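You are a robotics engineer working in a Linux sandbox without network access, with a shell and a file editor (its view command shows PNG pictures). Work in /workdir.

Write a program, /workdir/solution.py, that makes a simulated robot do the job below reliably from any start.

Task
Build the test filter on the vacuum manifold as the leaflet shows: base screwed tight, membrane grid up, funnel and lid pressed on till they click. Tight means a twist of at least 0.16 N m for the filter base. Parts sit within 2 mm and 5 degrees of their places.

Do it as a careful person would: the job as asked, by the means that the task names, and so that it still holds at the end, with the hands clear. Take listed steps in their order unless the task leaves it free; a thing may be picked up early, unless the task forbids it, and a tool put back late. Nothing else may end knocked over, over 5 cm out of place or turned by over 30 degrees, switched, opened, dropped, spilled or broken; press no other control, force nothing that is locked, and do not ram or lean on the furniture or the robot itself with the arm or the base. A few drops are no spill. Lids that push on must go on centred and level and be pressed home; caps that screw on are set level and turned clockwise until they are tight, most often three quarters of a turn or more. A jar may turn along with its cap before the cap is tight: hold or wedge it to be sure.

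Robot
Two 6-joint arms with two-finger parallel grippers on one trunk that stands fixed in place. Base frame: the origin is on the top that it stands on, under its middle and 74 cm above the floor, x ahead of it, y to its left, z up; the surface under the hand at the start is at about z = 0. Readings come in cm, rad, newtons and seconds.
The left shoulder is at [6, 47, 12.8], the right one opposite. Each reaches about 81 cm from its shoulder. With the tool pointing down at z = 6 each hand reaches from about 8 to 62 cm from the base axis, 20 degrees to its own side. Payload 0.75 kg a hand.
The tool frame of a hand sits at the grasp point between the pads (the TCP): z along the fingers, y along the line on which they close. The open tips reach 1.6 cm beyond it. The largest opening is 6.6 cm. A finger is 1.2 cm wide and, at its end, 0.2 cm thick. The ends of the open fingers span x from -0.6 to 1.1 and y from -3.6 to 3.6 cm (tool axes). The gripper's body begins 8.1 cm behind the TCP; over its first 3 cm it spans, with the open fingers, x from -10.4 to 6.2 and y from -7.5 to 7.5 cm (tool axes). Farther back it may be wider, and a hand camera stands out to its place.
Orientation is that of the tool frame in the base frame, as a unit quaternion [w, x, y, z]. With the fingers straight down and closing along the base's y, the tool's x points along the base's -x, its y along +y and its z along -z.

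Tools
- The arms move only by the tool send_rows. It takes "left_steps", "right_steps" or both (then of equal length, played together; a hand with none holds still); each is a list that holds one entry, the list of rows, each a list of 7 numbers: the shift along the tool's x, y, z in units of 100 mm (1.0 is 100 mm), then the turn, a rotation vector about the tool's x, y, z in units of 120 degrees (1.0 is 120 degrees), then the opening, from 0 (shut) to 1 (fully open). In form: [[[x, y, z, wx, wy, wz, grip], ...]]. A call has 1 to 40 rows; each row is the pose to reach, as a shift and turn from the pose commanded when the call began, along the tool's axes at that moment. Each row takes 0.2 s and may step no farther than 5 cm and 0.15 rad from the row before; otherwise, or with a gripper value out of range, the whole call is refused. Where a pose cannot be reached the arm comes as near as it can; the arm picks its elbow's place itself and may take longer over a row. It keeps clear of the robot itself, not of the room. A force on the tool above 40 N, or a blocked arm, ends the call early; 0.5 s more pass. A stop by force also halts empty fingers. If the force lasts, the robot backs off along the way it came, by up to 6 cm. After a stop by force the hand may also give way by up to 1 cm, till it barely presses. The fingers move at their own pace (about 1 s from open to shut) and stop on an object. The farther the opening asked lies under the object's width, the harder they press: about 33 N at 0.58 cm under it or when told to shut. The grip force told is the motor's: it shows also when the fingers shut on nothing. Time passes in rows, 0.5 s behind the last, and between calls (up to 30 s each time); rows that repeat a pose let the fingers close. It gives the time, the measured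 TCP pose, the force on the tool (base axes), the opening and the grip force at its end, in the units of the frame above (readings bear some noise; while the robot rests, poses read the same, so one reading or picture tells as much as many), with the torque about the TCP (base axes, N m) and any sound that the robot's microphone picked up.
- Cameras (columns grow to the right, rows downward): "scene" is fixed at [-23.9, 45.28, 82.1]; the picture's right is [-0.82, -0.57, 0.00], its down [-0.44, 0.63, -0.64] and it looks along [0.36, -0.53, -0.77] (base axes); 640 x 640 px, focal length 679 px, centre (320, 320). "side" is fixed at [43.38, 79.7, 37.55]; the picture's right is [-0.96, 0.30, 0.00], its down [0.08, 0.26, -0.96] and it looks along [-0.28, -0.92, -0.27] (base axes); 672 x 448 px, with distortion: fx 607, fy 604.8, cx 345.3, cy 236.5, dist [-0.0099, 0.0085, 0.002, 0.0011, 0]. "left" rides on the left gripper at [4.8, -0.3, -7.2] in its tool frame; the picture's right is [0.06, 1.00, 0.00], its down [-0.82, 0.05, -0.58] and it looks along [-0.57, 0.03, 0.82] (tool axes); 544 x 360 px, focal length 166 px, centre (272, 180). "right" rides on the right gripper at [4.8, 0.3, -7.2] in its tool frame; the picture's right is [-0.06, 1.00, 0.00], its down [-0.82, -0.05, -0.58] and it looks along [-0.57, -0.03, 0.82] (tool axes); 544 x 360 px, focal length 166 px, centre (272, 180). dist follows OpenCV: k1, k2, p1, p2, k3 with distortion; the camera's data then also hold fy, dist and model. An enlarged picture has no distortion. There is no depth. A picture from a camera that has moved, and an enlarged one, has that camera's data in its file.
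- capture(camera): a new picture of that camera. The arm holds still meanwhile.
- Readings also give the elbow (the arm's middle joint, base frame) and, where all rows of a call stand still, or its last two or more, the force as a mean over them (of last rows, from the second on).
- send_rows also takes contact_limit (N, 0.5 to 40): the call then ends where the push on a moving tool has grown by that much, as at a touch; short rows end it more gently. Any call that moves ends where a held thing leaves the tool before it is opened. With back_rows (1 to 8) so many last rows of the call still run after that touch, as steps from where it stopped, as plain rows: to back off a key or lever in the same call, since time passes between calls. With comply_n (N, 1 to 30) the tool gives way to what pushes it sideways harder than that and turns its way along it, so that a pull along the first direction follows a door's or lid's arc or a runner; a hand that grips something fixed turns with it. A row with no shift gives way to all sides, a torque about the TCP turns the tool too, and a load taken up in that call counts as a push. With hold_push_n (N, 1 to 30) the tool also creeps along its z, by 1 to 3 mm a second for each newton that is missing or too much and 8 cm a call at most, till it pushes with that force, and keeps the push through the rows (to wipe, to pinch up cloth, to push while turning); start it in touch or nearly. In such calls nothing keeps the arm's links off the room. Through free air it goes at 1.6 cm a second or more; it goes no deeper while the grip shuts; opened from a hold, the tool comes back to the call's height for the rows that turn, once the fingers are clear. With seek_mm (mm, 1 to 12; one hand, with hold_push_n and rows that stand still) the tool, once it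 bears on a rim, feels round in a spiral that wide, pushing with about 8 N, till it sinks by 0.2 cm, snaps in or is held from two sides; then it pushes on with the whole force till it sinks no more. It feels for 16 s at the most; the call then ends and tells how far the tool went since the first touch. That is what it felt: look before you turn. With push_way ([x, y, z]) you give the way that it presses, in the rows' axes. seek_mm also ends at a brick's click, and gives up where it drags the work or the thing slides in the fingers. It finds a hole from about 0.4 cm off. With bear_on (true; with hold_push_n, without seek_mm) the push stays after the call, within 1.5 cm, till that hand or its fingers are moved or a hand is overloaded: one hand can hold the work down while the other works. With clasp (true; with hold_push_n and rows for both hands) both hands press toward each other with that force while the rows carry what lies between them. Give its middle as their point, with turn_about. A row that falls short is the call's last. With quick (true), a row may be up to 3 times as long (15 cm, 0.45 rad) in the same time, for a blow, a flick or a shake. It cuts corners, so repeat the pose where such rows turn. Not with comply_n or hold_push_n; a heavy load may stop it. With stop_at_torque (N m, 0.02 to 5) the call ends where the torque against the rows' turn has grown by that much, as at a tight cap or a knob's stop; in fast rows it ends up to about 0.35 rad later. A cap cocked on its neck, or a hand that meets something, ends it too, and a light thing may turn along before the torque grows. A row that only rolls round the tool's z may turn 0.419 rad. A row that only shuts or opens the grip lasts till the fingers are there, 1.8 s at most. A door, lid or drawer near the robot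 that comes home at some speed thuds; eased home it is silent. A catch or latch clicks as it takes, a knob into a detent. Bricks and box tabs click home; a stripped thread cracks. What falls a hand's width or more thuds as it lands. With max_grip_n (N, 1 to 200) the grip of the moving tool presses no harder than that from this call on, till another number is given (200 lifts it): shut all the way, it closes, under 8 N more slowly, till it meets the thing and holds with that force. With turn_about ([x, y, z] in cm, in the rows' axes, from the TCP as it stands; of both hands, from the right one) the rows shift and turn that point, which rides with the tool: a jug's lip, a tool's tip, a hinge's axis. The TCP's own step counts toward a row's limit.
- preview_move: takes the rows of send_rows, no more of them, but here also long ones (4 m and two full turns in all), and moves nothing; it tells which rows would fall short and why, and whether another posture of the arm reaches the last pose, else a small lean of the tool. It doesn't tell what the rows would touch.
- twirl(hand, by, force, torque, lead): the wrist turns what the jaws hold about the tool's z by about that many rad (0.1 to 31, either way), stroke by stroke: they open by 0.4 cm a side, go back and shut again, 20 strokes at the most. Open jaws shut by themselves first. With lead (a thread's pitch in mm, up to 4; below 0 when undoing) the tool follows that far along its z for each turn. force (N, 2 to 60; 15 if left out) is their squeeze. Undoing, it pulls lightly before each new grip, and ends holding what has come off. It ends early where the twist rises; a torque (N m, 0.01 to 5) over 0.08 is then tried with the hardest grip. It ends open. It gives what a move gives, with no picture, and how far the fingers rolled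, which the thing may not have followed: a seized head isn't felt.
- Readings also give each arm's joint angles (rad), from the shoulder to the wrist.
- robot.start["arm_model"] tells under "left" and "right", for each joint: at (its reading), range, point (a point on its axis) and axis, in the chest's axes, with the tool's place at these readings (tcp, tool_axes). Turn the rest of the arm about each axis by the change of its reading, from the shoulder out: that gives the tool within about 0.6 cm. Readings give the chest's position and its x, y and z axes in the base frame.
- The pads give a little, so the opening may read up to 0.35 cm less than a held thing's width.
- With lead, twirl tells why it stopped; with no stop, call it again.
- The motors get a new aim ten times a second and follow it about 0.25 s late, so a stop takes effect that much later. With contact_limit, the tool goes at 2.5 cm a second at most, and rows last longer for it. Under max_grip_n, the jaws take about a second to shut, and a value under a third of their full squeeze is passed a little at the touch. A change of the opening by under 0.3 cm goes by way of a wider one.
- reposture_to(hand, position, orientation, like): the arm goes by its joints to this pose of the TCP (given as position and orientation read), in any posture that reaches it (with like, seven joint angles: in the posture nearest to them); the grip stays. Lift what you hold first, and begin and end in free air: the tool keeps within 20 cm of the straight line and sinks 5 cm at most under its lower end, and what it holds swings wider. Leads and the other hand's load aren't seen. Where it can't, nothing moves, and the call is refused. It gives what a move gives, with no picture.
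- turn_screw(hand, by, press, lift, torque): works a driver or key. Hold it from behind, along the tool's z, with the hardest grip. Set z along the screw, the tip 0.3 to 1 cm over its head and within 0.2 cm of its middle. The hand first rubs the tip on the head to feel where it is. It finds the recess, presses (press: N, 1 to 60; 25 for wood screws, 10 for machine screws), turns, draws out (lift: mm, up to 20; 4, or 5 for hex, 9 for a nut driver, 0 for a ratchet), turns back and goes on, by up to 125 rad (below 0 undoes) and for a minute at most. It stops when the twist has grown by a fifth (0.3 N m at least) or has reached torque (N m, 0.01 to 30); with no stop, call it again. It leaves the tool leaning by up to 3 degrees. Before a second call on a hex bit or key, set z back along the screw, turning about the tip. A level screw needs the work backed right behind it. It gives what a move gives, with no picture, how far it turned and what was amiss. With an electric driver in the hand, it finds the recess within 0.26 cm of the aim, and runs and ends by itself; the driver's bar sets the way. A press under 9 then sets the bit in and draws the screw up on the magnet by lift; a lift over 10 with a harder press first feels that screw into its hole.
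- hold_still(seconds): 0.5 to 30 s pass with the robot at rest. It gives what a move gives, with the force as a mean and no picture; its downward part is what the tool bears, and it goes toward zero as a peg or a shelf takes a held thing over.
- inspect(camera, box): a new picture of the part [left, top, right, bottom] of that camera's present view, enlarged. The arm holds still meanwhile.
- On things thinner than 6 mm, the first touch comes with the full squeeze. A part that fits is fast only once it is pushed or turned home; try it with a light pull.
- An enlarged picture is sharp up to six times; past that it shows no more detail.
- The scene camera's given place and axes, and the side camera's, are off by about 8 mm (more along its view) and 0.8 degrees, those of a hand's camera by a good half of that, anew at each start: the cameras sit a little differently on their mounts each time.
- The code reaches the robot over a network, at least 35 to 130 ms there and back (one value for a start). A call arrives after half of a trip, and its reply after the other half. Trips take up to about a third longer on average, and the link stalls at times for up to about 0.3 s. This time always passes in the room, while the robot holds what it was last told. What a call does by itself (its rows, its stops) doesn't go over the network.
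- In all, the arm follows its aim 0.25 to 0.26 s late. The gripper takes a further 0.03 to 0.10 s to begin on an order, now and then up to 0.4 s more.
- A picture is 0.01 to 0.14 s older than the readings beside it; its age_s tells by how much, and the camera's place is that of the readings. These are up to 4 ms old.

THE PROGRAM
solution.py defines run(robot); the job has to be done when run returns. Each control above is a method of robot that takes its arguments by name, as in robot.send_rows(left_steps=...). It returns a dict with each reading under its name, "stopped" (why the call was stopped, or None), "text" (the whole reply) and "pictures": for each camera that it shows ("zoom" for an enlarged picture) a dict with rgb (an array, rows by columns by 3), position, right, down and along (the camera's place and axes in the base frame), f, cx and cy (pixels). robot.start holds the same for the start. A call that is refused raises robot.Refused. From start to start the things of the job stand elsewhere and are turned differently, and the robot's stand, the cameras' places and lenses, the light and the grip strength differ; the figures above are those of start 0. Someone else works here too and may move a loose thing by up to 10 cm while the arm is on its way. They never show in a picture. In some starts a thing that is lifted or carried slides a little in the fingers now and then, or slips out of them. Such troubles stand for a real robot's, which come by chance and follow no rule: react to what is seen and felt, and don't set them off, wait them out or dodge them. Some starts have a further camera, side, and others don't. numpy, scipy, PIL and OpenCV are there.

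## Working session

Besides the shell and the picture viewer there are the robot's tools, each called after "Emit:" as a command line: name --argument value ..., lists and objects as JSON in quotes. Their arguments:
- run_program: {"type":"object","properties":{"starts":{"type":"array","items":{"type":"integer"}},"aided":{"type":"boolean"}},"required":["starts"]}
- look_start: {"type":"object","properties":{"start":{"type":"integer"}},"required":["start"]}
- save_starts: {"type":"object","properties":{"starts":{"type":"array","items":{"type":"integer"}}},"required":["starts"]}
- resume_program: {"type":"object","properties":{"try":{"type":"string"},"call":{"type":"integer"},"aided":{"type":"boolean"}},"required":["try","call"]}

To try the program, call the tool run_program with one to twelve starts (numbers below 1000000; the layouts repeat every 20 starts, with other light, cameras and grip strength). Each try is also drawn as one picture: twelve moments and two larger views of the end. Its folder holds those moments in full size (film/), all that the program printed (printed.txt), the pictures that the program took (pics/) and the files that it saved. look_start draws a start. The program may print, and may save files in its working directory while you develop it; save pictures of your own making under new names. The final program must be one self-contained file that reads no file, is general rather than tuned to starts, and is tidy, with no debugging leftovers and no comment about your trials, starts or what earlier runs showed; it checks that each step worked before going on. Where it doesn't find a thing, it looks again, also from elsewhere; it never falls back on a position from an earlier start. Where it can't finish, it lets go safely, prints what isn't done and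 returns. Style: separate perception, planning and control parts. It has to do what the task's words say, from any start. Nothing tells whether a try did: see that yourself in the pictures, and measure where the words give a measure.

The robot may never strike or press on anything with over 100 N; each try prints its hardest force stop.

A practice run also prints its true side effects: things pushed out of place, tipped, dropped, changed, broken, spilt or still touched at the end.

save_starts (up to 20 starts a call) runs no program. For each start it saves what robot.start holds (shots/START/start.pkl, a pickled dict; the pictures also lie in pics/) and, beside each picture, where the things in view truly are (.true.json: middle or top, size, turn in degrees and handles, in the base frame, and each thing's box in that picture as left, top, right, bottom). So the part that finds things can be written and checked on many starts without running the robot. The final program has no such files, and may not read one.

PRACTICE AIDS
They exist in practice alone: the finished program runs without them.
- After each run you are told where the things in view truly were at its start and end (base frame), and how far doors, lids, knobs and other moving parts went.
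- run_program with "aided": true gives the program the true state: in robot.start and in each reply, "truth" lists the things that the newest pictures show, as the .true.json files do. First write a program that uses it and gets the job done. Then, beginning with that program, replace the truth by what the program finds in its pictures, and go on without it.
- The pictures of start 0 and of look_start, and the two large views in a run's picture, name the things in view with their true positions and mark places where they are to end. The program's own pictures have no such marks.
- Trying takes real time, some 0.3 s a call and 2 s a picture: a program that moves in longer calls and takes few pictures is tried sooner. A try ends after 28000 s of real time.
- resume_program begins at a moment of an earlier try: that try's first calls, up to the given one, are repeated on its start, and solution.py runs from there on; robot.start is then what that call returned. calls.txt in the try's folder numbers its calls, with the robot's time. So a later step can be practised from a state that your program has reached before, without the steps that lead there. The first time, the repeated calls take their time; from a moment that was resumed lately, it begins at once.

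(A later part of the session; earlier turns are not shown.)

Emit:
run_program --starts '[0,3,7,14]' --aided true

```text
start 0: the program crashed; ended at 143 s after 75 calls; force stops 0; side effects: none; picture: runs/012_start0/film.png
truly, at the start (base frame, cm): support disc middle [31.2, 22.0, 0.5], turned 89.0 degrees; membrane ring middle [16.1, -36.8, 0.5], turned -167.0 degrees; filter base middle [28.6, -19.3, 1.8], turned 140.0 degrees; filter funnel middle [28.5, 1.0, 3.8], turned 145.0 degrees; vented lid middle [10.1, 32.0, 1.3], turned 159.0 degrees; leaflet middle [51.2, -4.2, 13.3], turned -89.0 degrees
truly, at the end (base frame, cm): support disc middle [37.1, 23.9, 0.5], turned 86.0 degrees; membrane ring middle [16.1, -36.8, 0.5], turned -167.0 degrees; filter base middle [18.0, -5.0, 9.8], turned -109.0 degrees; filter funnel middle [28.5, 1.0, 3.8], turned 145.0 degrees; vented lid middle [10.1, 32.0, 1.3], turned 159.0 degrees
support disc: it is not seen clearly
support disc: no clear way down to the bench
support disc: no clear way down to the bench
support disc: no clear way down to the bench
support disc: no clear way down to the bench
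Traceback (most recent call last):
  File "/workdir/dev.py", line 70, in run2
    try: run(Spy(robot))
         ~~~^^^^^^^^^^^^
  File "solution.py", line 1016, in run
    Job(robot).build()
    ~~~~~~~~~~~~~~~~^^
  File "solution.py", line 1011, in build
    raise Trouble("gave up")
<run_path>.Trouble: gave up

start 3: the program crashed; ended at 334 s after 419 calls; force stops 0; side effects: none; picture: runs/012_start3/film.png
truly, at the start (base frame, cm): support disc middle [30.8, 11.8, 0.5], turned 0.0 degrees; membrane ring middle [12.6, -25.7, 0.5], turned 63.0 degrees; filter base middle [29.6, -10.3, 1.8], turned -116.0 degrees; filter funnel middle [9.5, 32.3, 3.8], turned 40.0 degrees; vented lid middle [0.6, 20.4, 1.3], turned -17.0 degrees; leaflet middle [48.9, -1.4, 13.3], turned -89.0 degrees
truly, at the end (base frame, cm): support disc middle [18.0, 5.0, 11.8], turned 52.0 degrees; membrane ring middle [18.0, 5.0, 12.2], turned 12.0 degrees; filter base middle [18.0, 5.0, 9.9], turned 142.0 degrees; filter funnel middle [9.5, 32.3, 3.8], turned 40.0 degrees; vented lid middle [0.6, 20.4, 1.3], turned -17.0 degrees; leaflet middle [48.9, -1.4, 13.3], turned -89.0 degrees
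filter funnel: the right arm has no clear route
filter funnel: the right arm has no clear route
filter funnel: the right arm has no clear route
filter funnel: the right arm has no clear route
filter funnel: the right arm has no clear route
Traceback (most recent call last):
  File "/workdir/dev.py", line 70, in run2
    try: run(Spy(robot))
         ~~~^^^^^^^^^^^^
  File "solution.py", line 1016, in run
    Job(robot).build()
    ~~~~~~~~~~~~~~~~^^
  File "solution.py", line 1011, in build
    raise Trouble("gave up")
<run_path>.Trouble: gave up

start 7: the program crashed; ended at 332 s after 349 calls; force stops 0; side effects: none; picture: runs/012_start7/film.png
truly, at the start (base frame, cm): support disc middle [15.5, -33.2, 0.5], turned 70.0 degrees; membrane ring middle [30.1, 22.3, 0.5], turned 76.0 degrees; filter base middle [20.6, 4.8, 1.8], turned 36.0 degrees; filter funnel middle [28.2, -21.6, 3.8], turned -65.0 degrees; vented lid middle [30.2, -8.8, 1.3], turned 12.0 degrees
truly, at the end (base frame, cm): support disc middle [12.0, 4.9, 11.6], turned 40.0 degrees; membrane ring middle [12.0, 4.9, 12.0], turned 92.0 degrees; filter base middle [12.0, 5.0, 9.7], turned 129.0 degrees; filter funnel middle [28.2, -21.7, 3.8], turned -65.0 degrees; vented lid middle [30.2, -8.8, 1.3], turned 12.0 degrees
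support disc: it is not where it was seen
filter funnel: stopped in row 4 (right hand): the force on the tool changed by as much as was asked; the commanded pose now lies on the row's line, as far along as the tool got
filter funnel: it is not seen clearly
filter funnel: it is not seen clearly
filter funnel: it is not seen clearly
filter funnel: it is not seen clearly
Traceback (most recent call last):
  File "/workdir/dev.py", line 70, in run2
    try: run(Spy(robot))
         ~~~^^^^^^^^^^^^
  File "solution.py", line 1016, in run
    Job(robot).build()
    ~~~~~~~~~~~~~~~~^^
  File "solution.py", line 1011, in build
    raise Trouble("gave up")
<run_path>.Trouble: gave up

start 14: the program crashed; ended at 58 s after 63 calls; force stops 0; side effects: none; picture: runs/012_start14/film.png
truly, at the start (base frame, cm): support disc middle [10.3, 6.3, 0.5], turned 103.0 degrees; membrane ring middle [18.9, -41.1, 0.5], turned -3.0 degrees; filter base middle [25.1, -23.9, 1.8], turned -106.0 degrees; filter funnel middle [11.9, 24.0, 3.8], turned -71.0 degrees; vented lid middle [22.7, 10.4, 1.3], turned -148.0 degrees; leaflet middle [46.3, -11.5, 13.3], turned -87.0 degrees
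truly, at the end (base frame, cm): support disc middle [10.3, 6.3, 0.5], turned 103.0 degrees; membrane ring middle [18.9, -41.1, 0.5], turned -3.0 degrees; filter base middle [27.1, -28.6, 2.5], turned -118.0 degrees; filter funnel middle [11.9, 24.0, 3.8], turned -71.0 degrees; vented lid middle [22.7, 10.4, 1.3], turned -148.0 degrees; leaflet middle [46.3, -11.5, 13.3], turned -87.0 degrees
filter base: it is not seen clearly
filter base: it has been moved
filter base: it is not seen clearly
filter base: it is not seen clearly
filter base: it is not seen clearly
Traceback (most recent call last):
  File "/workdir/dev.py", line 70, in run2
    try: run(Spy(robot))
         ~~~^^^^^^^^^^^^
  File "solution.py", line 1016, in run
    Job(robot).build()
    ~~~~~~~~~~~~~~~~^^
  File "solution.py", line 1011, in build
    raise Trouble("gave up")
<run_path>.Trouble: gave up
```

```bash
cd /workdir; ls; wc -l src/*.py; cat mk.sh; cat hooks.py; cat dev.py
```

```text
__pycache__
build.sh
bundle.py
core.py
dev.py
exp1.py
exp2.py
hooks.py
hough.py
lib.py
mk.sh
mont.py
pics
runs
shots
solution.py
src
start0
t_axis.py
t_coarse.py
t_fing.py
t_lay.py
t_nip.py
t_parts.py
t_plate.py
t_plot.py
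tmp
   75 src/a_base.py
   59 src/b_shapes.py
  177 src/c_view.py
  179 src/d_fit.py
  149 src/e_plan.py
   93 src/f_arm.py
  284 src/g_job.py
 1016 total
#!/bin/bash
cd /workdir; cat src/[a-y]_*.py > core.py; cat core.py "$@" > solution.py; python3 -m py_compile solution.py


import sys; sys.path.insert(0,'/workdir')
import dev; dev.hook(globals())
"""dev-only hooks: logs every call and saves every fit with an overlay"""
import pickle, cv2, numpy as np, os, sys, time
np.set_printoptions(precision=2, suppress=True, linewidth=170)
OUT=open('log.txt','a'); N=[0]; CALL=[0]; TRUTH={}
def pr(*a): print(f'[{CALL[0]}]',*a,file=OUT,flush=True)
def tr(part):
    t=TRUTH.get(part.name.split()[-1]); return '' if t is None else f"T{t['centre']} tilt{t['tilt']} yaw{t['yaw']}"
KEYS=('position','orientation','ft_force','mean force','ft_torque','width','grip_force','joint angles','elbow')
class Spy:
    def __init__(s,r): s._r=r; s.start=r.start; s.Refused=r.Refused; s._t(r.start)
    def _t(s,r):
        for t in r.get('truth') or []: TRUTH[t['name'].split()[-1]]=t
    def __getattr__(s,n):
        def f(**k):
            r=getattr(s._r,n)(**k); CALL[0]+=1; s._t(r)
            ex=[l for l in r['text'].split('\n') if not l.startswith(('time','chest','left joints','right joints','every row','stops so far','stopped')) and not l.split(':')[0].endswith(KEYS)]
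            o={a:b for a,b in k.items() if 'steps' not in a and a!='contact_limit'}
            if n=='preview_move':
                if ex: pr('preview',ex[0][22:150])
            elif n not in('inspect','capture') and (ex or r['stopped'] or o):
                h='left' if 'left_steps' in k or k.get('hand')=='left' else 'right'
                pr(n,o,'|',r['stopped'],[e[:260] for e in ex],*[r.get(f'{h}_{x}','') for x in('position','ft_force','ft_torque','width')])
            return r
        return f
def hook(G):
    fit=G['fit_shape']
    def fit_shape(view,shape,guess,shift,tilt,search=0.0,hidden=None,**k):
        F=fit(view,shape,guess,shift,tilt,search,hidden,**k); N[0]+=1; fr=sys._getframe(1); part=fr.f_locals.get('part')
        what=part.name.split()[-1] if part else fr.f_code.co_name.split('_')[-1]
        name=f'f{N[0]:03d}_{what}_{fr.f_back.f_code.co_name}'; img=cv2.resize(view.rgb[:,:,::-1],None,fx=2,fy=2,interpolation=cv2.INTER_CUBIC)
        cs=shape(G['apply'](G['inverse'](F.pose),view.camera[:3,3]))
        for c in cs:
            U=view.project(G['apply'](F.pose,c.points)); H=view.sample(hidden,U) if hidden is not None else 0*U[:,0]
            for u,h in zip(U,H):
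                if np.all(abs(u)<1e4): cv2.circle(img,tuple(int(x) for x in np.round(((u+0.5)*2-0.5)*16)),24,(255,255,0) if h>.5 else (0,0,255),-1,cv2.LINE_AA,4)
        cv2.putText(img,f'{F.support:.2f} {F.count}',(5,60),0,1,(0,255,255),2); cv2.imwrite(name+'.jpg',img)
        arm=fr.f_locals.get('self')
        pickle.dump(dict(pic=view.picture,bench=view.bench,camera=view.camera,guess=guess,pose=F.pose,hidden=None if hidden is None else np.packbits(hidden>.5),args=(shift,tilt,search),truth=dict(TRUTH),call=CALL[0],support=F.support,tool=getattr(arm,'pose',None),hand=getattr(arm,'hand',None),width=getattr(arm,'width',None)),open(name+'.pk','wb'))
        pr('  ',name,f'sup {F.support:.2f} n {F.count}','pos',F.pose[:3,3],'d',F.pose[:3,3]-guess[:3,3],'tilt',np.degrees(G['turn_between'](G['UP'],F.pose[:3,2]))[:2].round(1),tr(part) if part else '')
        return F
    G['fit_shape']=fit_shape
    init=G['View'].__init__
    def vinit(s,picture,bench,camera=None): init(s,picture,bench,camera); s.picture=picture; s.bench=bench
    G['View'].__init__=vinit
    def wrap(cls,name,after=None,before=None):
        f=getattr(G[cls],name,None)
        if f is None: return
        def g(s,*a,**k):
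            c=CALL[0]
            if before: before(s,*a,**k)
            try: r=f(s,*a,**k)
            except G['Trouble'] as t:
                if not getattr(t,'seen',0): t.seen=1; pr('!!!',name,t)
                raise
            if after: after(s,r,CALL[0]-c,*a,**k)
            return r
        setattr(G[cls],name,g)
    deg=lambda P:np.degrees(P[:2,2]).round(1)
    wrap('Arm','settle',lambda s,r,n,goal,*a,**k:pr('   settle',a,n,'err mm',(G['offset'](goal,s.pose)[:3]*10).round(1),'deg %.1f'%np.degrees(np.linalg.norm(G['offset'](goal,s.pose)[3:]))))
    wrap('Job','install',before=lambda s,p:pr('=====',p.name))
    wrap('Job','go_over',lambda s,r,n,arm,part,spot,*a:pr('over',arm.hand,spot,'yaw %.0f lean %.0f'%(np.degrees(r[0]),np.degrees(np.hypot(*r[1][:2,2]))),n,'calls'))
    wrap('Job','check_hold',lambda s,r,n,*a,**k:pr('   hold',G['inverse'](s.carried[2])[:3,3],deg(G['inverse'](s.carried[2])),s.carried[0].width))
    wrap('Job','misfit',lambda s,r,n,*a:pr('misfit',r))
    wrap('Job','placed',lambda s,r,n,seat,fit:pr('PLACED',(G['inverse'](seat)@fit.pose)[:3,3],deg(G['inverse'](seat)@fit.pose),'%.2f'%fit.support))
    wrap('Job','note_parts',lambda s,r,n,*a:pr('seen',{p.name.split()[-1]:x[:2].round(1).tolist() for p,x in r.items()}))
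    for n in('put_down','line_up','recover','grasp','release'): wrap('Job',n,before=lambda s,*a,n=n,**k:pr(n))
    run=G['run']
    def run2(robot):
        t=time.time(); c=time.process_time()
        try: run(Spy(robot))
        finally: pr('END real %.0f cpu %.0f'%(time.time()-t,time.process_time()-c))
    G['run']=run2
```

```bash
cd /workdir; cat src/a_base.py src/b_shapes.py src/c_view.py src/d_fit.py
```

```text
"""Builds the test filter on the vacuum manifold.

The parts are found in the scene camera, then measured, held and guided with the hand
cameras: the outlines of the known shapes are fitted to enlarged pictures, so that the held
part and its seat are both known in the frame of the fingers, whatever the arm's own errors.

Lengths are in cm and angles in rad. A pose is a 4 x 4 matrix.
"""
from dataclasses import dataclass, field

import cv2
import numpy as np
from scipy.ndimage import gaussian_filter1d, maximum_filter
from scipy.spatial.transform import Rotation

# ======================================================================================
# Geometry
# ======================================================================================

UP = np.array([0.0, 0.0, 1.0])
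FINGERS_DOWN = np.diag([-1.0, 1.0, -1.0])


def make_pose(position=(0, 0, 0), rotation=np.eye(3)):
    pose = np.eye(4)
    pose[:3, :3], pose[:3, 3] = rotation, position
    return pose


def inverse(pose):
    return make_pose(-pose[:3, :3].T @ pose[:3, 3], pose[:3, :3].T)


def apply(pose, points):
    return np.asarray(points) @ pose[:3, :3].T + pose[:3, 3]


def turn(vector):
    return Rotation.from_rotvec(vector).as_matrix()


def turn_vector(rotation):
    return Rotation.from_matrix(rotation).as_rotvec()


def turn_between(a, b):
    """The smallest rotation vector that takes the unit vector a to b."""
    normal = np.cross(a, b)
    size = np.linalg.norm(normal)
    return normal * np.arctan2(size, a @ b) / max(size, 1e-12)


def offset(start, end):
    """The shift and the rotation vector from one pose to another."""
    return np.r_[end[:3, 3] - start[:3, 3], turn_vector(end[:3, :3] @ start[:3, :3].T)]


def upright(position, yaw=0.0):
    return make_pose(position, turn(UP * yaw))


def pointing_down(position, yaw):
    return make_pose(position, turn(UP * yaw) @ FINGERS_DOWN)


def yaw_of(pose):
    """The heading of a thing that stands upright or of a tool that points down."""
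    return np.arctan2(-pose[0, 1], pose[1, 1])


def ramp(values, low, high):
    """0 at low, 1 at high, and level beyond both."""
    return np.clip((values - low) / (high - low), 0.0, 1.0)


# ======================================================================================
# The things of the job
# ======================================================================================


@dataclass(frozen=True)
class Rim:
    """A circular edge of a round part, and how it shows in a picture."""
    radius: float
    height: float
    side: str          # the stretch that shows: "all", "near" or "far"
    channel: str       # the colour channel that steps across it
    inside: int        # +1 where that channel is higher inside the circle, else -1
    outline: bool = False


@dataclass(frozen=True)
class Part:
    name: str
    colour: str
    radius: float
    band: tuple        # the heights between which the part is that wide
    height: float
    grip: tuple        # its width where it is gripped, and the height of the fingertips there
    seat: float        # the height of its foot above the bench, once it is in place
    entry: float       # how far it sinks to there from where it first can touch
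    rims: tuple


BASE = Part("filter base", "orange", 2.88, (2.1, 3.2), 3.6, (5.7, 1.05), 8.0, 0.95, (
    Rim(2.88, 3.2, "far", "orange", 1, True), Rim(2.88, 2.1, "near", "orange", 1, True),
    Rim(2.44, 3.6, "far", "orange", 1, True), Rim(2.44, 3.6, "near", "light", 1),
    Rim(2.13, 3.5, "far", "light", -1)))
DISC = Part("support disc", "steel", 2.1, (0.1, 0.9), 1.0, (4.2, 0.3), 11.25, 0.35, (
    Rim(2.06, 0.9, "all", "grey", 1, True),))
RING = Part("membrane ring", "green", 2.44, (0.0, 1.0), 1.0, (4.9, 0.3), 11.6, 0.65, (
    Rim(2.44, 1.0, "far", "green", 1, True), Rim(2.44, 0.0, "near", "green", 1, True),
    Rim(2.13, 1.0, "near", "green", -1), Rim(2.13, 0.88, "far", "light", 1)))
FUNNEL = Part("filter funnel", "clear", 2.87, (0.0, 7.5), 7.5, (5.7, 4.4), 11.2, 1.4, (
    Rim(2.85, 7.5, "far", "haze", 1, True), Rim(2.9, 0.0, "near", "haze", 1, True)))
LID = Part("vented lid", "blue", 2.95, (0.7, 1.05), 2.6, (1.8, 1.3), 18.0, 0.7, (
    Rim(2.95, 1.0, "far", "blue", 1, True), Rim(2.95, 0.7, "near", "blue", 1, True),
    Rim(0.9, 2.45, "far", "blue", -1), Rim(0.9, 1.1, "near", "blue", -1)))
PARTS = (BASE, DISC, RING, FUNNEL, LID)

PLATE = np.array([8.5, 5.0, 0.8])      # the manifold's plate: half length, half width, top
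TAB = np.array([10.75, 1.2, 0.2])       # the lugs at its ends
EASEL = np.array([9.65, 21.0, 26.5])    # the leaflet's easel: half depth, half width, top


# One finger in the tool frame, with y counted from its pad: the corners of its tip's outline
# as the hand camera sees it, and its whole body.
FINGERTIP = np.array([(1.49, 0.86, -0.9), (0.87, 0.14, 1.6), (0.87, 0, 1.6), (-0.13, 0, 1.6), (-0.53, 0, -0.9)])
FINGER = np.vstack([FINGERTIP, [(2.5, 1.9, -4.5), (-1.5, 0, -4.5), (2.2, 0, -4.5), (-1.5, 1.9, -4.5)]])


OPENING = 6.6                           # of the open fingers
TIP = 1.6                               # how far they reach beyond the TCP

# ======================================================================================
# Perception: pictures and colours
# ======================================================================================


def log_colours(rgb):
    """Per pixel: log(red / green), log(blue / green) and log(green)."""
    logs = np.log(cv2.GaussianBlur(rgb.astype(np.float32), (0, 0), 0.7) + 4.0)
    return np.dstack([logs[..., 0] - logs[..., 1], logs[..., 2] - logs[..., 1], logs[..., 1]])


def bench_colour(rgb):
    """The pale green of the bench in a picture; other colours are judged against it."""
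    colours = log_colours(rgb).reshape(-1, 3)
    red, blue, light = colours.T
    usable = (abs(red - blue) < 0.3) & (light > 3.9) & (red + blue > -0.45)
    greenest = np.percentile((red + blue)[usable], 4)
    return np.median(colours[usable & (red + blue < greenest + 0.06)], axis=0)


def camera_pose(picture):
    axes = np.column_stack([picture["right"], picture["down"], picture["along"]])
    return make_pose(picture["position"], Rotation.from_matrix(axes).as_matrix())


def zoom_box(pixels, size):
    """The smallest box of the picture's own shape that holds these pixels."""
    low, high = np.clip([pixels.min(0), pixels.max(0)], 0, size)
    half = size * max(*((high - low) / size), 1 / 6) / 2
    middle = np.clip((low + high) / 2, half, size - half)
    return [int(round(edge)) for edge in (*(middle - half), *(middle + half))]


class View:
    """A picture, the pose of its camera, and the colour maps drawn from it."""

    def __init__(self, picture, bench, camera=None):
        self.rgb = picture["rgb"]
        self.camera = camera_pose(picture) if camera is None else camera
        self.focal = picture["f"]
        self.centre = np.array([picture["cx"], picture["cy"]]) - 0.5
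        self.size = np.array(self.rgb.shape[1::-1])
        red, blue, light = np.moveaxis(log_colours(self.rgb) - bench.astype(np.float32), 2, 0)
        grey, warm = red + blue, red - blue
        bench_pixels = (abs(grey) < 0.05) & (abs(warm) < 0.1) & (light > -0.8)
        if bench_pixels.mean() > 0.05:
            light = light - np.median(light[bench_pixels])
        lit = ramp(light, -1.05, -0.8)
        # Edge channels, scaled so that a clean edge is a step of about 1.
        self.channels = {
            "light": np.exp(light) / 0.3, "dark": np.clip(-light, 0.2, 1.4) / 0.8,
            "grey": np.clip(grey, -0.1, 0.3) / 0.2, "haze": np.clip(grey, -0.1, 0.2) / 0.1,
            "green": np.clip(-red, -0.1, 0.45) / 0.3, "orange": np.clip(warm, 0, 1.3),
            "blue": np.clip(-warm, 0, 0.9) / 0.7}
        # Classes, from 0 to 1.
        self.classes = {
            "bench": ramp(abs(grey), 0.1, 0.05) * ramp(abs(warm), 0.2, 0.12) * ramp(light, -1.4, -1.1),
            "orange": ramp(warm, 0.5, 0.9), "blue": ramp(red, -0.05, -0.15) * ramp(blue, 0.2, 0.35),
            "green": ramp(grey, -0.12, -0.3), "lit": lit,
            "steel": ramp(grey, 0.1, 0.16) * ramp(abs(warm), 0.13, 0.08) * lit,
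            "clear": ramp(grey, 0.04, 0.08) * ramp(grey, 0.24, 0.18) * ramp(warm, 0.02, -0.02)
            * ramp(warm, -0.2, -0.14) * lit,
            "paper": ramp(grey, 0.1, 0.15) * ramp(warm, 0.05, 0.1) * ramp(warm, 0.35, 0.25) * lit}

    def project(self, points):
        local = apply(inverse(self.camera), points)
        return self.centre + self.focal * local[..., :2] / np.maximum(local[..., 2:], 1e-3)

    def lift(self, pixel, height):
        """The point at that height which a pixel shows."""
        ray = self.camera[:3, :3] @ np.r_[(pixel - self.centre) / self.focal, 1.0]
        return self.camera[:3, 3] + ray * (height - self.camera[2, 3]) / ray[2]

    def shows(self, pixels, margin=0):
        return np.all((pixels >= margin) & (pixels <= self.size - 1 - margin), axis=-1)

    @staticmethod
    def sample(image, pixels, outside=0.0):
        flat = np.clip(pixels, -1e4, 1e4).reshape(-1, 2).astype(np.float32)
        padded = np.pad(flat, ((0, -len(flat) % 1024), (0, 0))).reshape(-1, 1024, 2)
        values = cv2.remap(image.astype(np.float32), padded, None, cv2.INTER_LINEAR, borderValue=outside)
        return values.ravel()[:len(flat)].reshape(pixels.shape[:-1])

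    def share(self, name, points, outside=0.0):
        """How far each of these points of the room shows the named class."""
        return self.sample(self.classes[name], self.project(points), outside)


# ======================================================================================
# Perception: searching the bench
# ======================================================================================


def grid(low, high, step):
    xs, ys = (np.arange(a, b + 1e-6, step) for a, b in zip(low, high))
    return np.stack([*np.meshgrid(xs, ys, indexing="ij"), np.zeros((len(xs), len(ys)))], axis=-1)


def peaks(scores, spots, floor, count=4):
    """The best local maxima of a score map, as (score, spot)."""
    found = (scores == maximum_filter(scores, 9)) & (scores > floor)
    return [(scores[found][i], spots[found][i]) for i in np.argsort(-scores[found])[:count]]


def silhouette(part, spots, eye, grow):
    """Points along the outline that the part has from the eye at each spot, grown outward."""
    toward = eye - spots
    heading = np.arctan2(toward[..., 1], toward[..., 0])[..., None]
    reach = np.linalg.norm(toward[..., :2], axis=-1, keepdims=True)
    near = np.arccos(np.minimum(part.radius / np.maximum(reach, 1e-3), 1.0))
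    around = np.linspace(-np.pi, np.pi, 20, endpoint=False) + 0 * heading
    heights = np.where(abs(around) < near, *part.band)
    if part is FUNNEL:
        flank = np.tile(np.linspace(*part.band, 6)[1:-1], 2) + 0 * heading
        around = np.concatenate([around, near * np.repeat([-1, 1], 4)], axis=-1)
        heights = np.concatenate([heights, flank], axis=-1)
    radius = part.radius + grow
    offsets = [radius * np.cos(heading + around), radius * np.sin(heading + around), heights]
    return spots[..., None, :] + np.stack(offsets, axis=-1)


def search_part(view, part, spots):
    """Candidates for the part's foot among the spots: its colour within, the bench around."""
    eye = view.camera[:3, 3]
    inset = {RING: 0.2, FUNNEL: 0.5}.get(part, 0.35)
    edge = view.share(part.colour, silhouette(part, spots, eye, -inset))
    around = view.share("bench", silhouette(part, spots, eye, 0.55))
    core = silhouette(part, spots, eye, -1.1)
    filling = 1 - view.share("bench", core) if part is RING else view.share(part.colour, core)
    scores = (edge * around).mean(-1) * (0.3 + 0.7 * edge.mean(-1)) * filling.mean(-1)
    return peaks(scores, spots, 0.04)


def rectangle(half_length, half_width, height, count):
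    along, across = np.linspace(-1, 1, 2 * count), np.linspace(-1, 1, count)
    points = [(half_length * a, half_width * s, height) for a in along for s in (-1, 1)]
    return np.array(points + [(half_length * s, half_width * a, height) for a in across for s in (-1, 1)])


def search_shape(score, low, high, yaws, step):
    """The best (score, pose) of an upright shape over a region: a coarse pass, then a fine one."""
    for _ in range(2):
        spots = grid(low, high, step)
        scores = np.array([score(lambda points: spots[..., None, :] + points @ turn(UP * yaw).T)
                           for yaw in yaws])
        k, i, j = np.unravel_index(scores.argmax(), scores.shape)
        best = scores.max(), upright(spots[i, j], yaws[k])
        low, high = spots[i, j, :2] - 1.5 * step, spots[i, j, :2] + 1.5 * step
        yaws, step = yaws[k] + np.linspace(-1, 1, 9) * (yaws[1] - yaws[0]), step / 4
    return best


def search_manifold(view, low, high):
    inner = rectangle(PLATE[0] - 0.7, PLATE[1] - 0.7, PLATE[2], 6)
    outer = rectangle(PLATE[0] + 0.9, PLATE[1] + 0.9, PLATE[2] / 2, 6)

    def score(placed):
        steel = view.share("steel", placed(inner))
        return (steel * view.share("bench", placed(outer))).mean(-1) * steel.mean(-1)
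    return search_shape(score, low, high, np.radians(np.arange(0, 180, 6)), 0.8)


def search_easel(view):
    """The easel's pose; its x axis points from the foot of the leaflet toward its back."""
    def face(rises, sides):
        return np.array([(EASEL[0] * (1.9 * r - 1), EASEL[1] * s, EASEL[2] * r) for r in rises for s in sides])
    inner = face((0.04, 0.2, 0.5, 0.9), np.linspace(-0.95, 0.95, 9))
    before = np.array([(-EASEL[0] - 1.2, EASEL[1] * s, 0) for s in np.linspace(-1, 1, 9)])
    outer = np.vstack([before, face((0.02, 0.08), (-1.06, 1.06))])

    def score(placed):
        return view.share("paper", placed(inner), 0.5).mean(-1) * view.share("bench", placed(outer), 0.4).mean(-1)
    yaws = np.radians(np.arange(-30, 31, 5))
    return max(search_shape(score, (25, -40), (65, 40), yaws, 1.5),
               search_shape(score, (-45, -40), (-5, 40), yaws + np.pi, 1.5), key=lambda found: found[0])


# ======================================================================================
# Perception: fitting known shapes to a picture
# ======================================================================================


@dataclass
class Contour:
    """Points of an edge, in an order that has the inside on the left as the camera sees it."""
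    points: np.ndarray
    tangents: np.ndarray
    channel: str
    inside: int
    outline: bool = True


@dataclass
class Fit:
    pose: np.ndarray
    support: float     # the share of the edge points in sight that the picture bears out
    count: int         # how many these are


def line(start, end, channel, count):
    start, end = np.array(start, float), np.array(end, float)
    direction = (end - start) / np.linalg.norm(end - start)
    return Contour(np.linspace(start, end, count), np.tile(direction, (count, 1)), channel, 1)


def rim_contours(rims, eye):
    """The stretches of these rims that the eye sees."""
    contours = []
    for rim in rims:
        around = np.linspace(-np.pi, np.pi, int(24 + 24 * rim.radius), endpoint=False)
        near = np.arccos(min(rim.radius / max(np.hypot(eye[0], eye[1]), 1e-3), 1.0))
        seen = (rim.side == "all") | ((abs(around) < near) == (rim.side == "near"))
        around = around + np.arctan2(eye[1], eye[0])
        cos, sin = np.cos(around), np.sin(around)
        points = np.column_stack([rim.radius * cos, rim.radius * sin, rim.height + 0 * cos])
        for other in rims:
            if rim.outline and other.outline and other is not rim:
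                crossing = eye + (points - eye) * (other.height - eye[2]) / (rim.height - eye[2])
                seen &= np.hypot(crossing[:, 0], crossing[:, 1]) > other.radius
        if seen.any():
            tangents = np.column_stack([-sin, cos, 0 * cos])
            contours.append(Contour(points[seen], tangents[seen], rim.channel, rim.inside, rim.outline))
    return contours


def plate_contours():
    (length, width, top), contours = PLATE, []
    for side in (1, -1):
        mirror = np.array([side, side, 1])
        for start, end, count in (((length - 0.4, width), (0.4 - length, width), 50),
                                  ((length, 0.4 - width), (length, -TAB[1] - 0.5), 14),
                                  ((length, TAB[1] + 0.5), (length, width - 0.4), 14)):
            contours.append(line(mirror * (*start, top), mirror * (*end, top), "grey", count))
    return contours


def project_contour(view, contour, pose):
    """A contour's points, their pixels, and its directions along and inward in the picture."""
    points = apply(pose, contour.points)
    pixels = view.project(points)
    along = view.project(points + 0.01 * contour.tangents @ pose[:3, :3].T) - pixels
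    along /= np.maximum(np.linalg.norm(along, axis=1, keepdims=True), 1e-9)
    return points, pixels, along, along[:, ::-1] * (1, -1)


def find_edges(view, contour, pose, reach, hidden):
    """Looks across a contour for its edge. Gives points, normals, edge pixels, strengths, in sight."""
    points, pixels, along, normals = project_contour(view, contour, pose)
    steps = np.arange(-np.ceil(reach) - 4, np.ceil(reach) + 5)
    across = pixels[:, None] + steps[:, None] * normals[:, None]
    lanes = across + np.array([-2, 0, 2])[:, None, None, None] * along[:, None]
    profile = view.sample(view.channels[contour.channel], lanes).mean(0)
    slope = 4.5 * contour.inside * gaussian_filter1d(profile, 1.2, axis=1, order=1)
    free = view.shows(across, 4) & (view.sample(hidden, across) < 0.5)
    crest = (slope >= np.roll(slope, 1, 1)) & (slope > np.roll(slope, -1, 1)) & (abs(steps) <= reach + 0.5)
    merit = np.minimum(slope, 0.9 + 0.1 * slope) * crest * free * np.exp(-0.5 * (steps / reach) ** 2)
    best, each = np.clip(merit.argmax(1), 1, len(steps) - 2), np.arange(len(points))
    before, at, after = (slope[each, best + k] for k in (-1, 0, 1))
    found = steps[best] + np.clip(0.5 * (before - after) / np.minimum(before - 2 * at + after, -1e-6), -1, 1)
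    strength = ramp(at, 0.15, 0.5) * (merit.max(1) > 0)
    return points, normals, pixels + found[:, None] * normals, strength, free[:, len(steps) // 2]


def slide_shape(view, contours, pose, search, slack, hidden):
    """Shifts a pose sideways, by up to search (px), to where its outline fits best."""
    steps = np.arange(-search, search + 1, slack / 2)
    shifts = np.stack(np.meshgrid(steps, steps), axis=-1).reshape(-1, 1, 2)
    score, middles = 0.0, []
    for contour in contours:
        points, pixels, _, normals = (x[::2] for x in project_contour(view, contour, pose))
        within, without = pixels + shifts + slack * normals, pixels + shifts - slack * normals
        channel = view.channels[contour.channel]
        step = contour.inside * (view.sample(channel, within) - view.sample(channel, without))
        blind = np.maximum(view.sample(hidden, within, 1.0), view.sample(hidden, without, 1.0))
        score = score + np.where(blind > 0.5, 0.3, np.clip(step, -0.3, 0.8)).sum(1)
        middles.append(points)
    middle = np.vstack(middles).mean(0)
    moved = view.lift(view.project(middle) + shifts[np.argmax(score), 0], middle[2])
    return make_pose(moved - middle) @ pose


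def fit_shape(view, shape, guess, shift, tilt, search=0.0, hidden=None):
    """Fits a shape's pose to the picture.

    shape(eye) gives the contours seen from an eye in the shape's frame. The pose may leave the
    guess by about shift and tilt. With search, the outline is first sought that far around.
    """
    hidden = np.zeros(view.rgb.shape[:2], np.float32) if hidden is None else hidden
    pose = guess.copy()
    outline = [c for c in shape(apply(inverse(pose), view.camera[:3, 3])) if c.outline]
    depth = apply(inverse(view.camera) @ pose, np.vstack([c.points for c in outline]))[:, 2].mean()
    per_cm = view.focal / max(depth, 3.0)
    if search:
        pose = slide_shape(view, outline, pose, search * per_cm, max(0.3 * per_cm, 2.0), hidden)
    prior = np.diag(1 / np.r_[shift * np.ones(3), tilt * np.ones(3)] ** 2)
    for pixels in np.geomspace(max(0.6 * per_cm, 4.0), 2.5, 7):
        contours = [c for c in shape(apply(inverse(pose), view.camera[:3, 3])) if c.outline or pixels < 7]
        found = [find_edges(view, c, pose, pixels, hidden) for c in contours]
        points, normals, edges, strength, in_sight = (np.concatenate(x) for x in zip(*found))
        local = apply(inverse(pose), points)
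        for scale in pixels * np.array([1.0, 0.6, 0.35, 0.25]):
            points = apply(pose, local)
            here = view.project(points)
            errors = ((edges - here) * normals).sum(1)
            slopes = np.column_stack([((view.project(points + 1e-3 * axis) - here) * normals).sum(1) * 1e3
                                      for axis in np.eye(3)])
            jacobian = np.hstack([slopes, np.cross(points - pose[:3, 3], slopes)])
            trust = strength / (1 + (errors / scale) ** 2) ** 2 / (3 * scale) ** 2
            step = np.linalg.solve(jacobian.T @ (jacobian * trust[:, None]) + prior,
                                   jacobian.T @ (trust * errors) - prior @ offset(guess, pose))
            pose = make_pose(pose[:3, 3] + step[:3], turn(step[3:]) @ pose[:3, :3])
    good = in_sight & (strength > 0.2) & (abs(errors) < 1.5)
    return Fit(pose, good.sum() / max(in_sight.sum(), 1), int(good.sum()))


def finger_contours(opening):
    """The outline of the fingertips, in the tool frame."""
    contours = []
    for side in (1, -1):
        corners = (FINGERTIP + (0, opening / 2, 0)) * (1, side, 1)
        for first, count in ((0, 16), (2, 12), (3, 20)):
            start, end = corners[first:first + 2][::side]
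            contours.append(line(0.92 * start + 0.08 * end, 0.08 * start + 0.92 * end, "dark", count))
    return contours


def finger_bodies(opening):
    return [(FINGER + (0, opening / 2, 0)) * (1, side, 1) for side in (1, -1)]


def round_body(circles):
    around = np.linspace(0, 2 * np.pi, 24, endpoint=False)
    return np.array([(r * np.cos(a), r * np.sin(a), z) for r, z in circles for a in around])


def part_body(part, margin=0.0):
    circles = [(part.radius, z) for z in part.band] + [(rim.radius, rim.height) for rim in part.rims]
    return round_body([(r + margin, z) for r, z in circles + [(0.6 * part.radius, 0.0)]])


def manifold_bodies(top):
    """The pipe with its hose barb, and what stands on it up to that height."""
    pipe = [(x, 1.7 * np.cos(a), 4 + 1.7 * np.sin(a)) for x in (-7, 7) for a in np.arange(8) * np.pi / 4]
    stack = round_body([(1.5, 5), (1.5, 7.8)] + ([(3.0, 10), (3.0, top)] if top > 10 else [(1.0, top)]))
    return [np.array(pipe + [(-10, 0, 4), (10, 0, 4)]), stack]


def cover(view, bodies, margin=5):
    """The pixels that these convex bodies hide."""
    mask = np.zeros(view.rgb.shape[:2], np.uint8)
    for body in bodies:
        cv2.fillConvexPoly(mask, cv2.convexHull(np.clip(view.project(body), -2e4, 2e4).astype(np.int32)), 1)
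    return cv2.dilate(mask, np.ones((2 * margin + 1,) * 2, np.uint8)).astype(np.float32)
```

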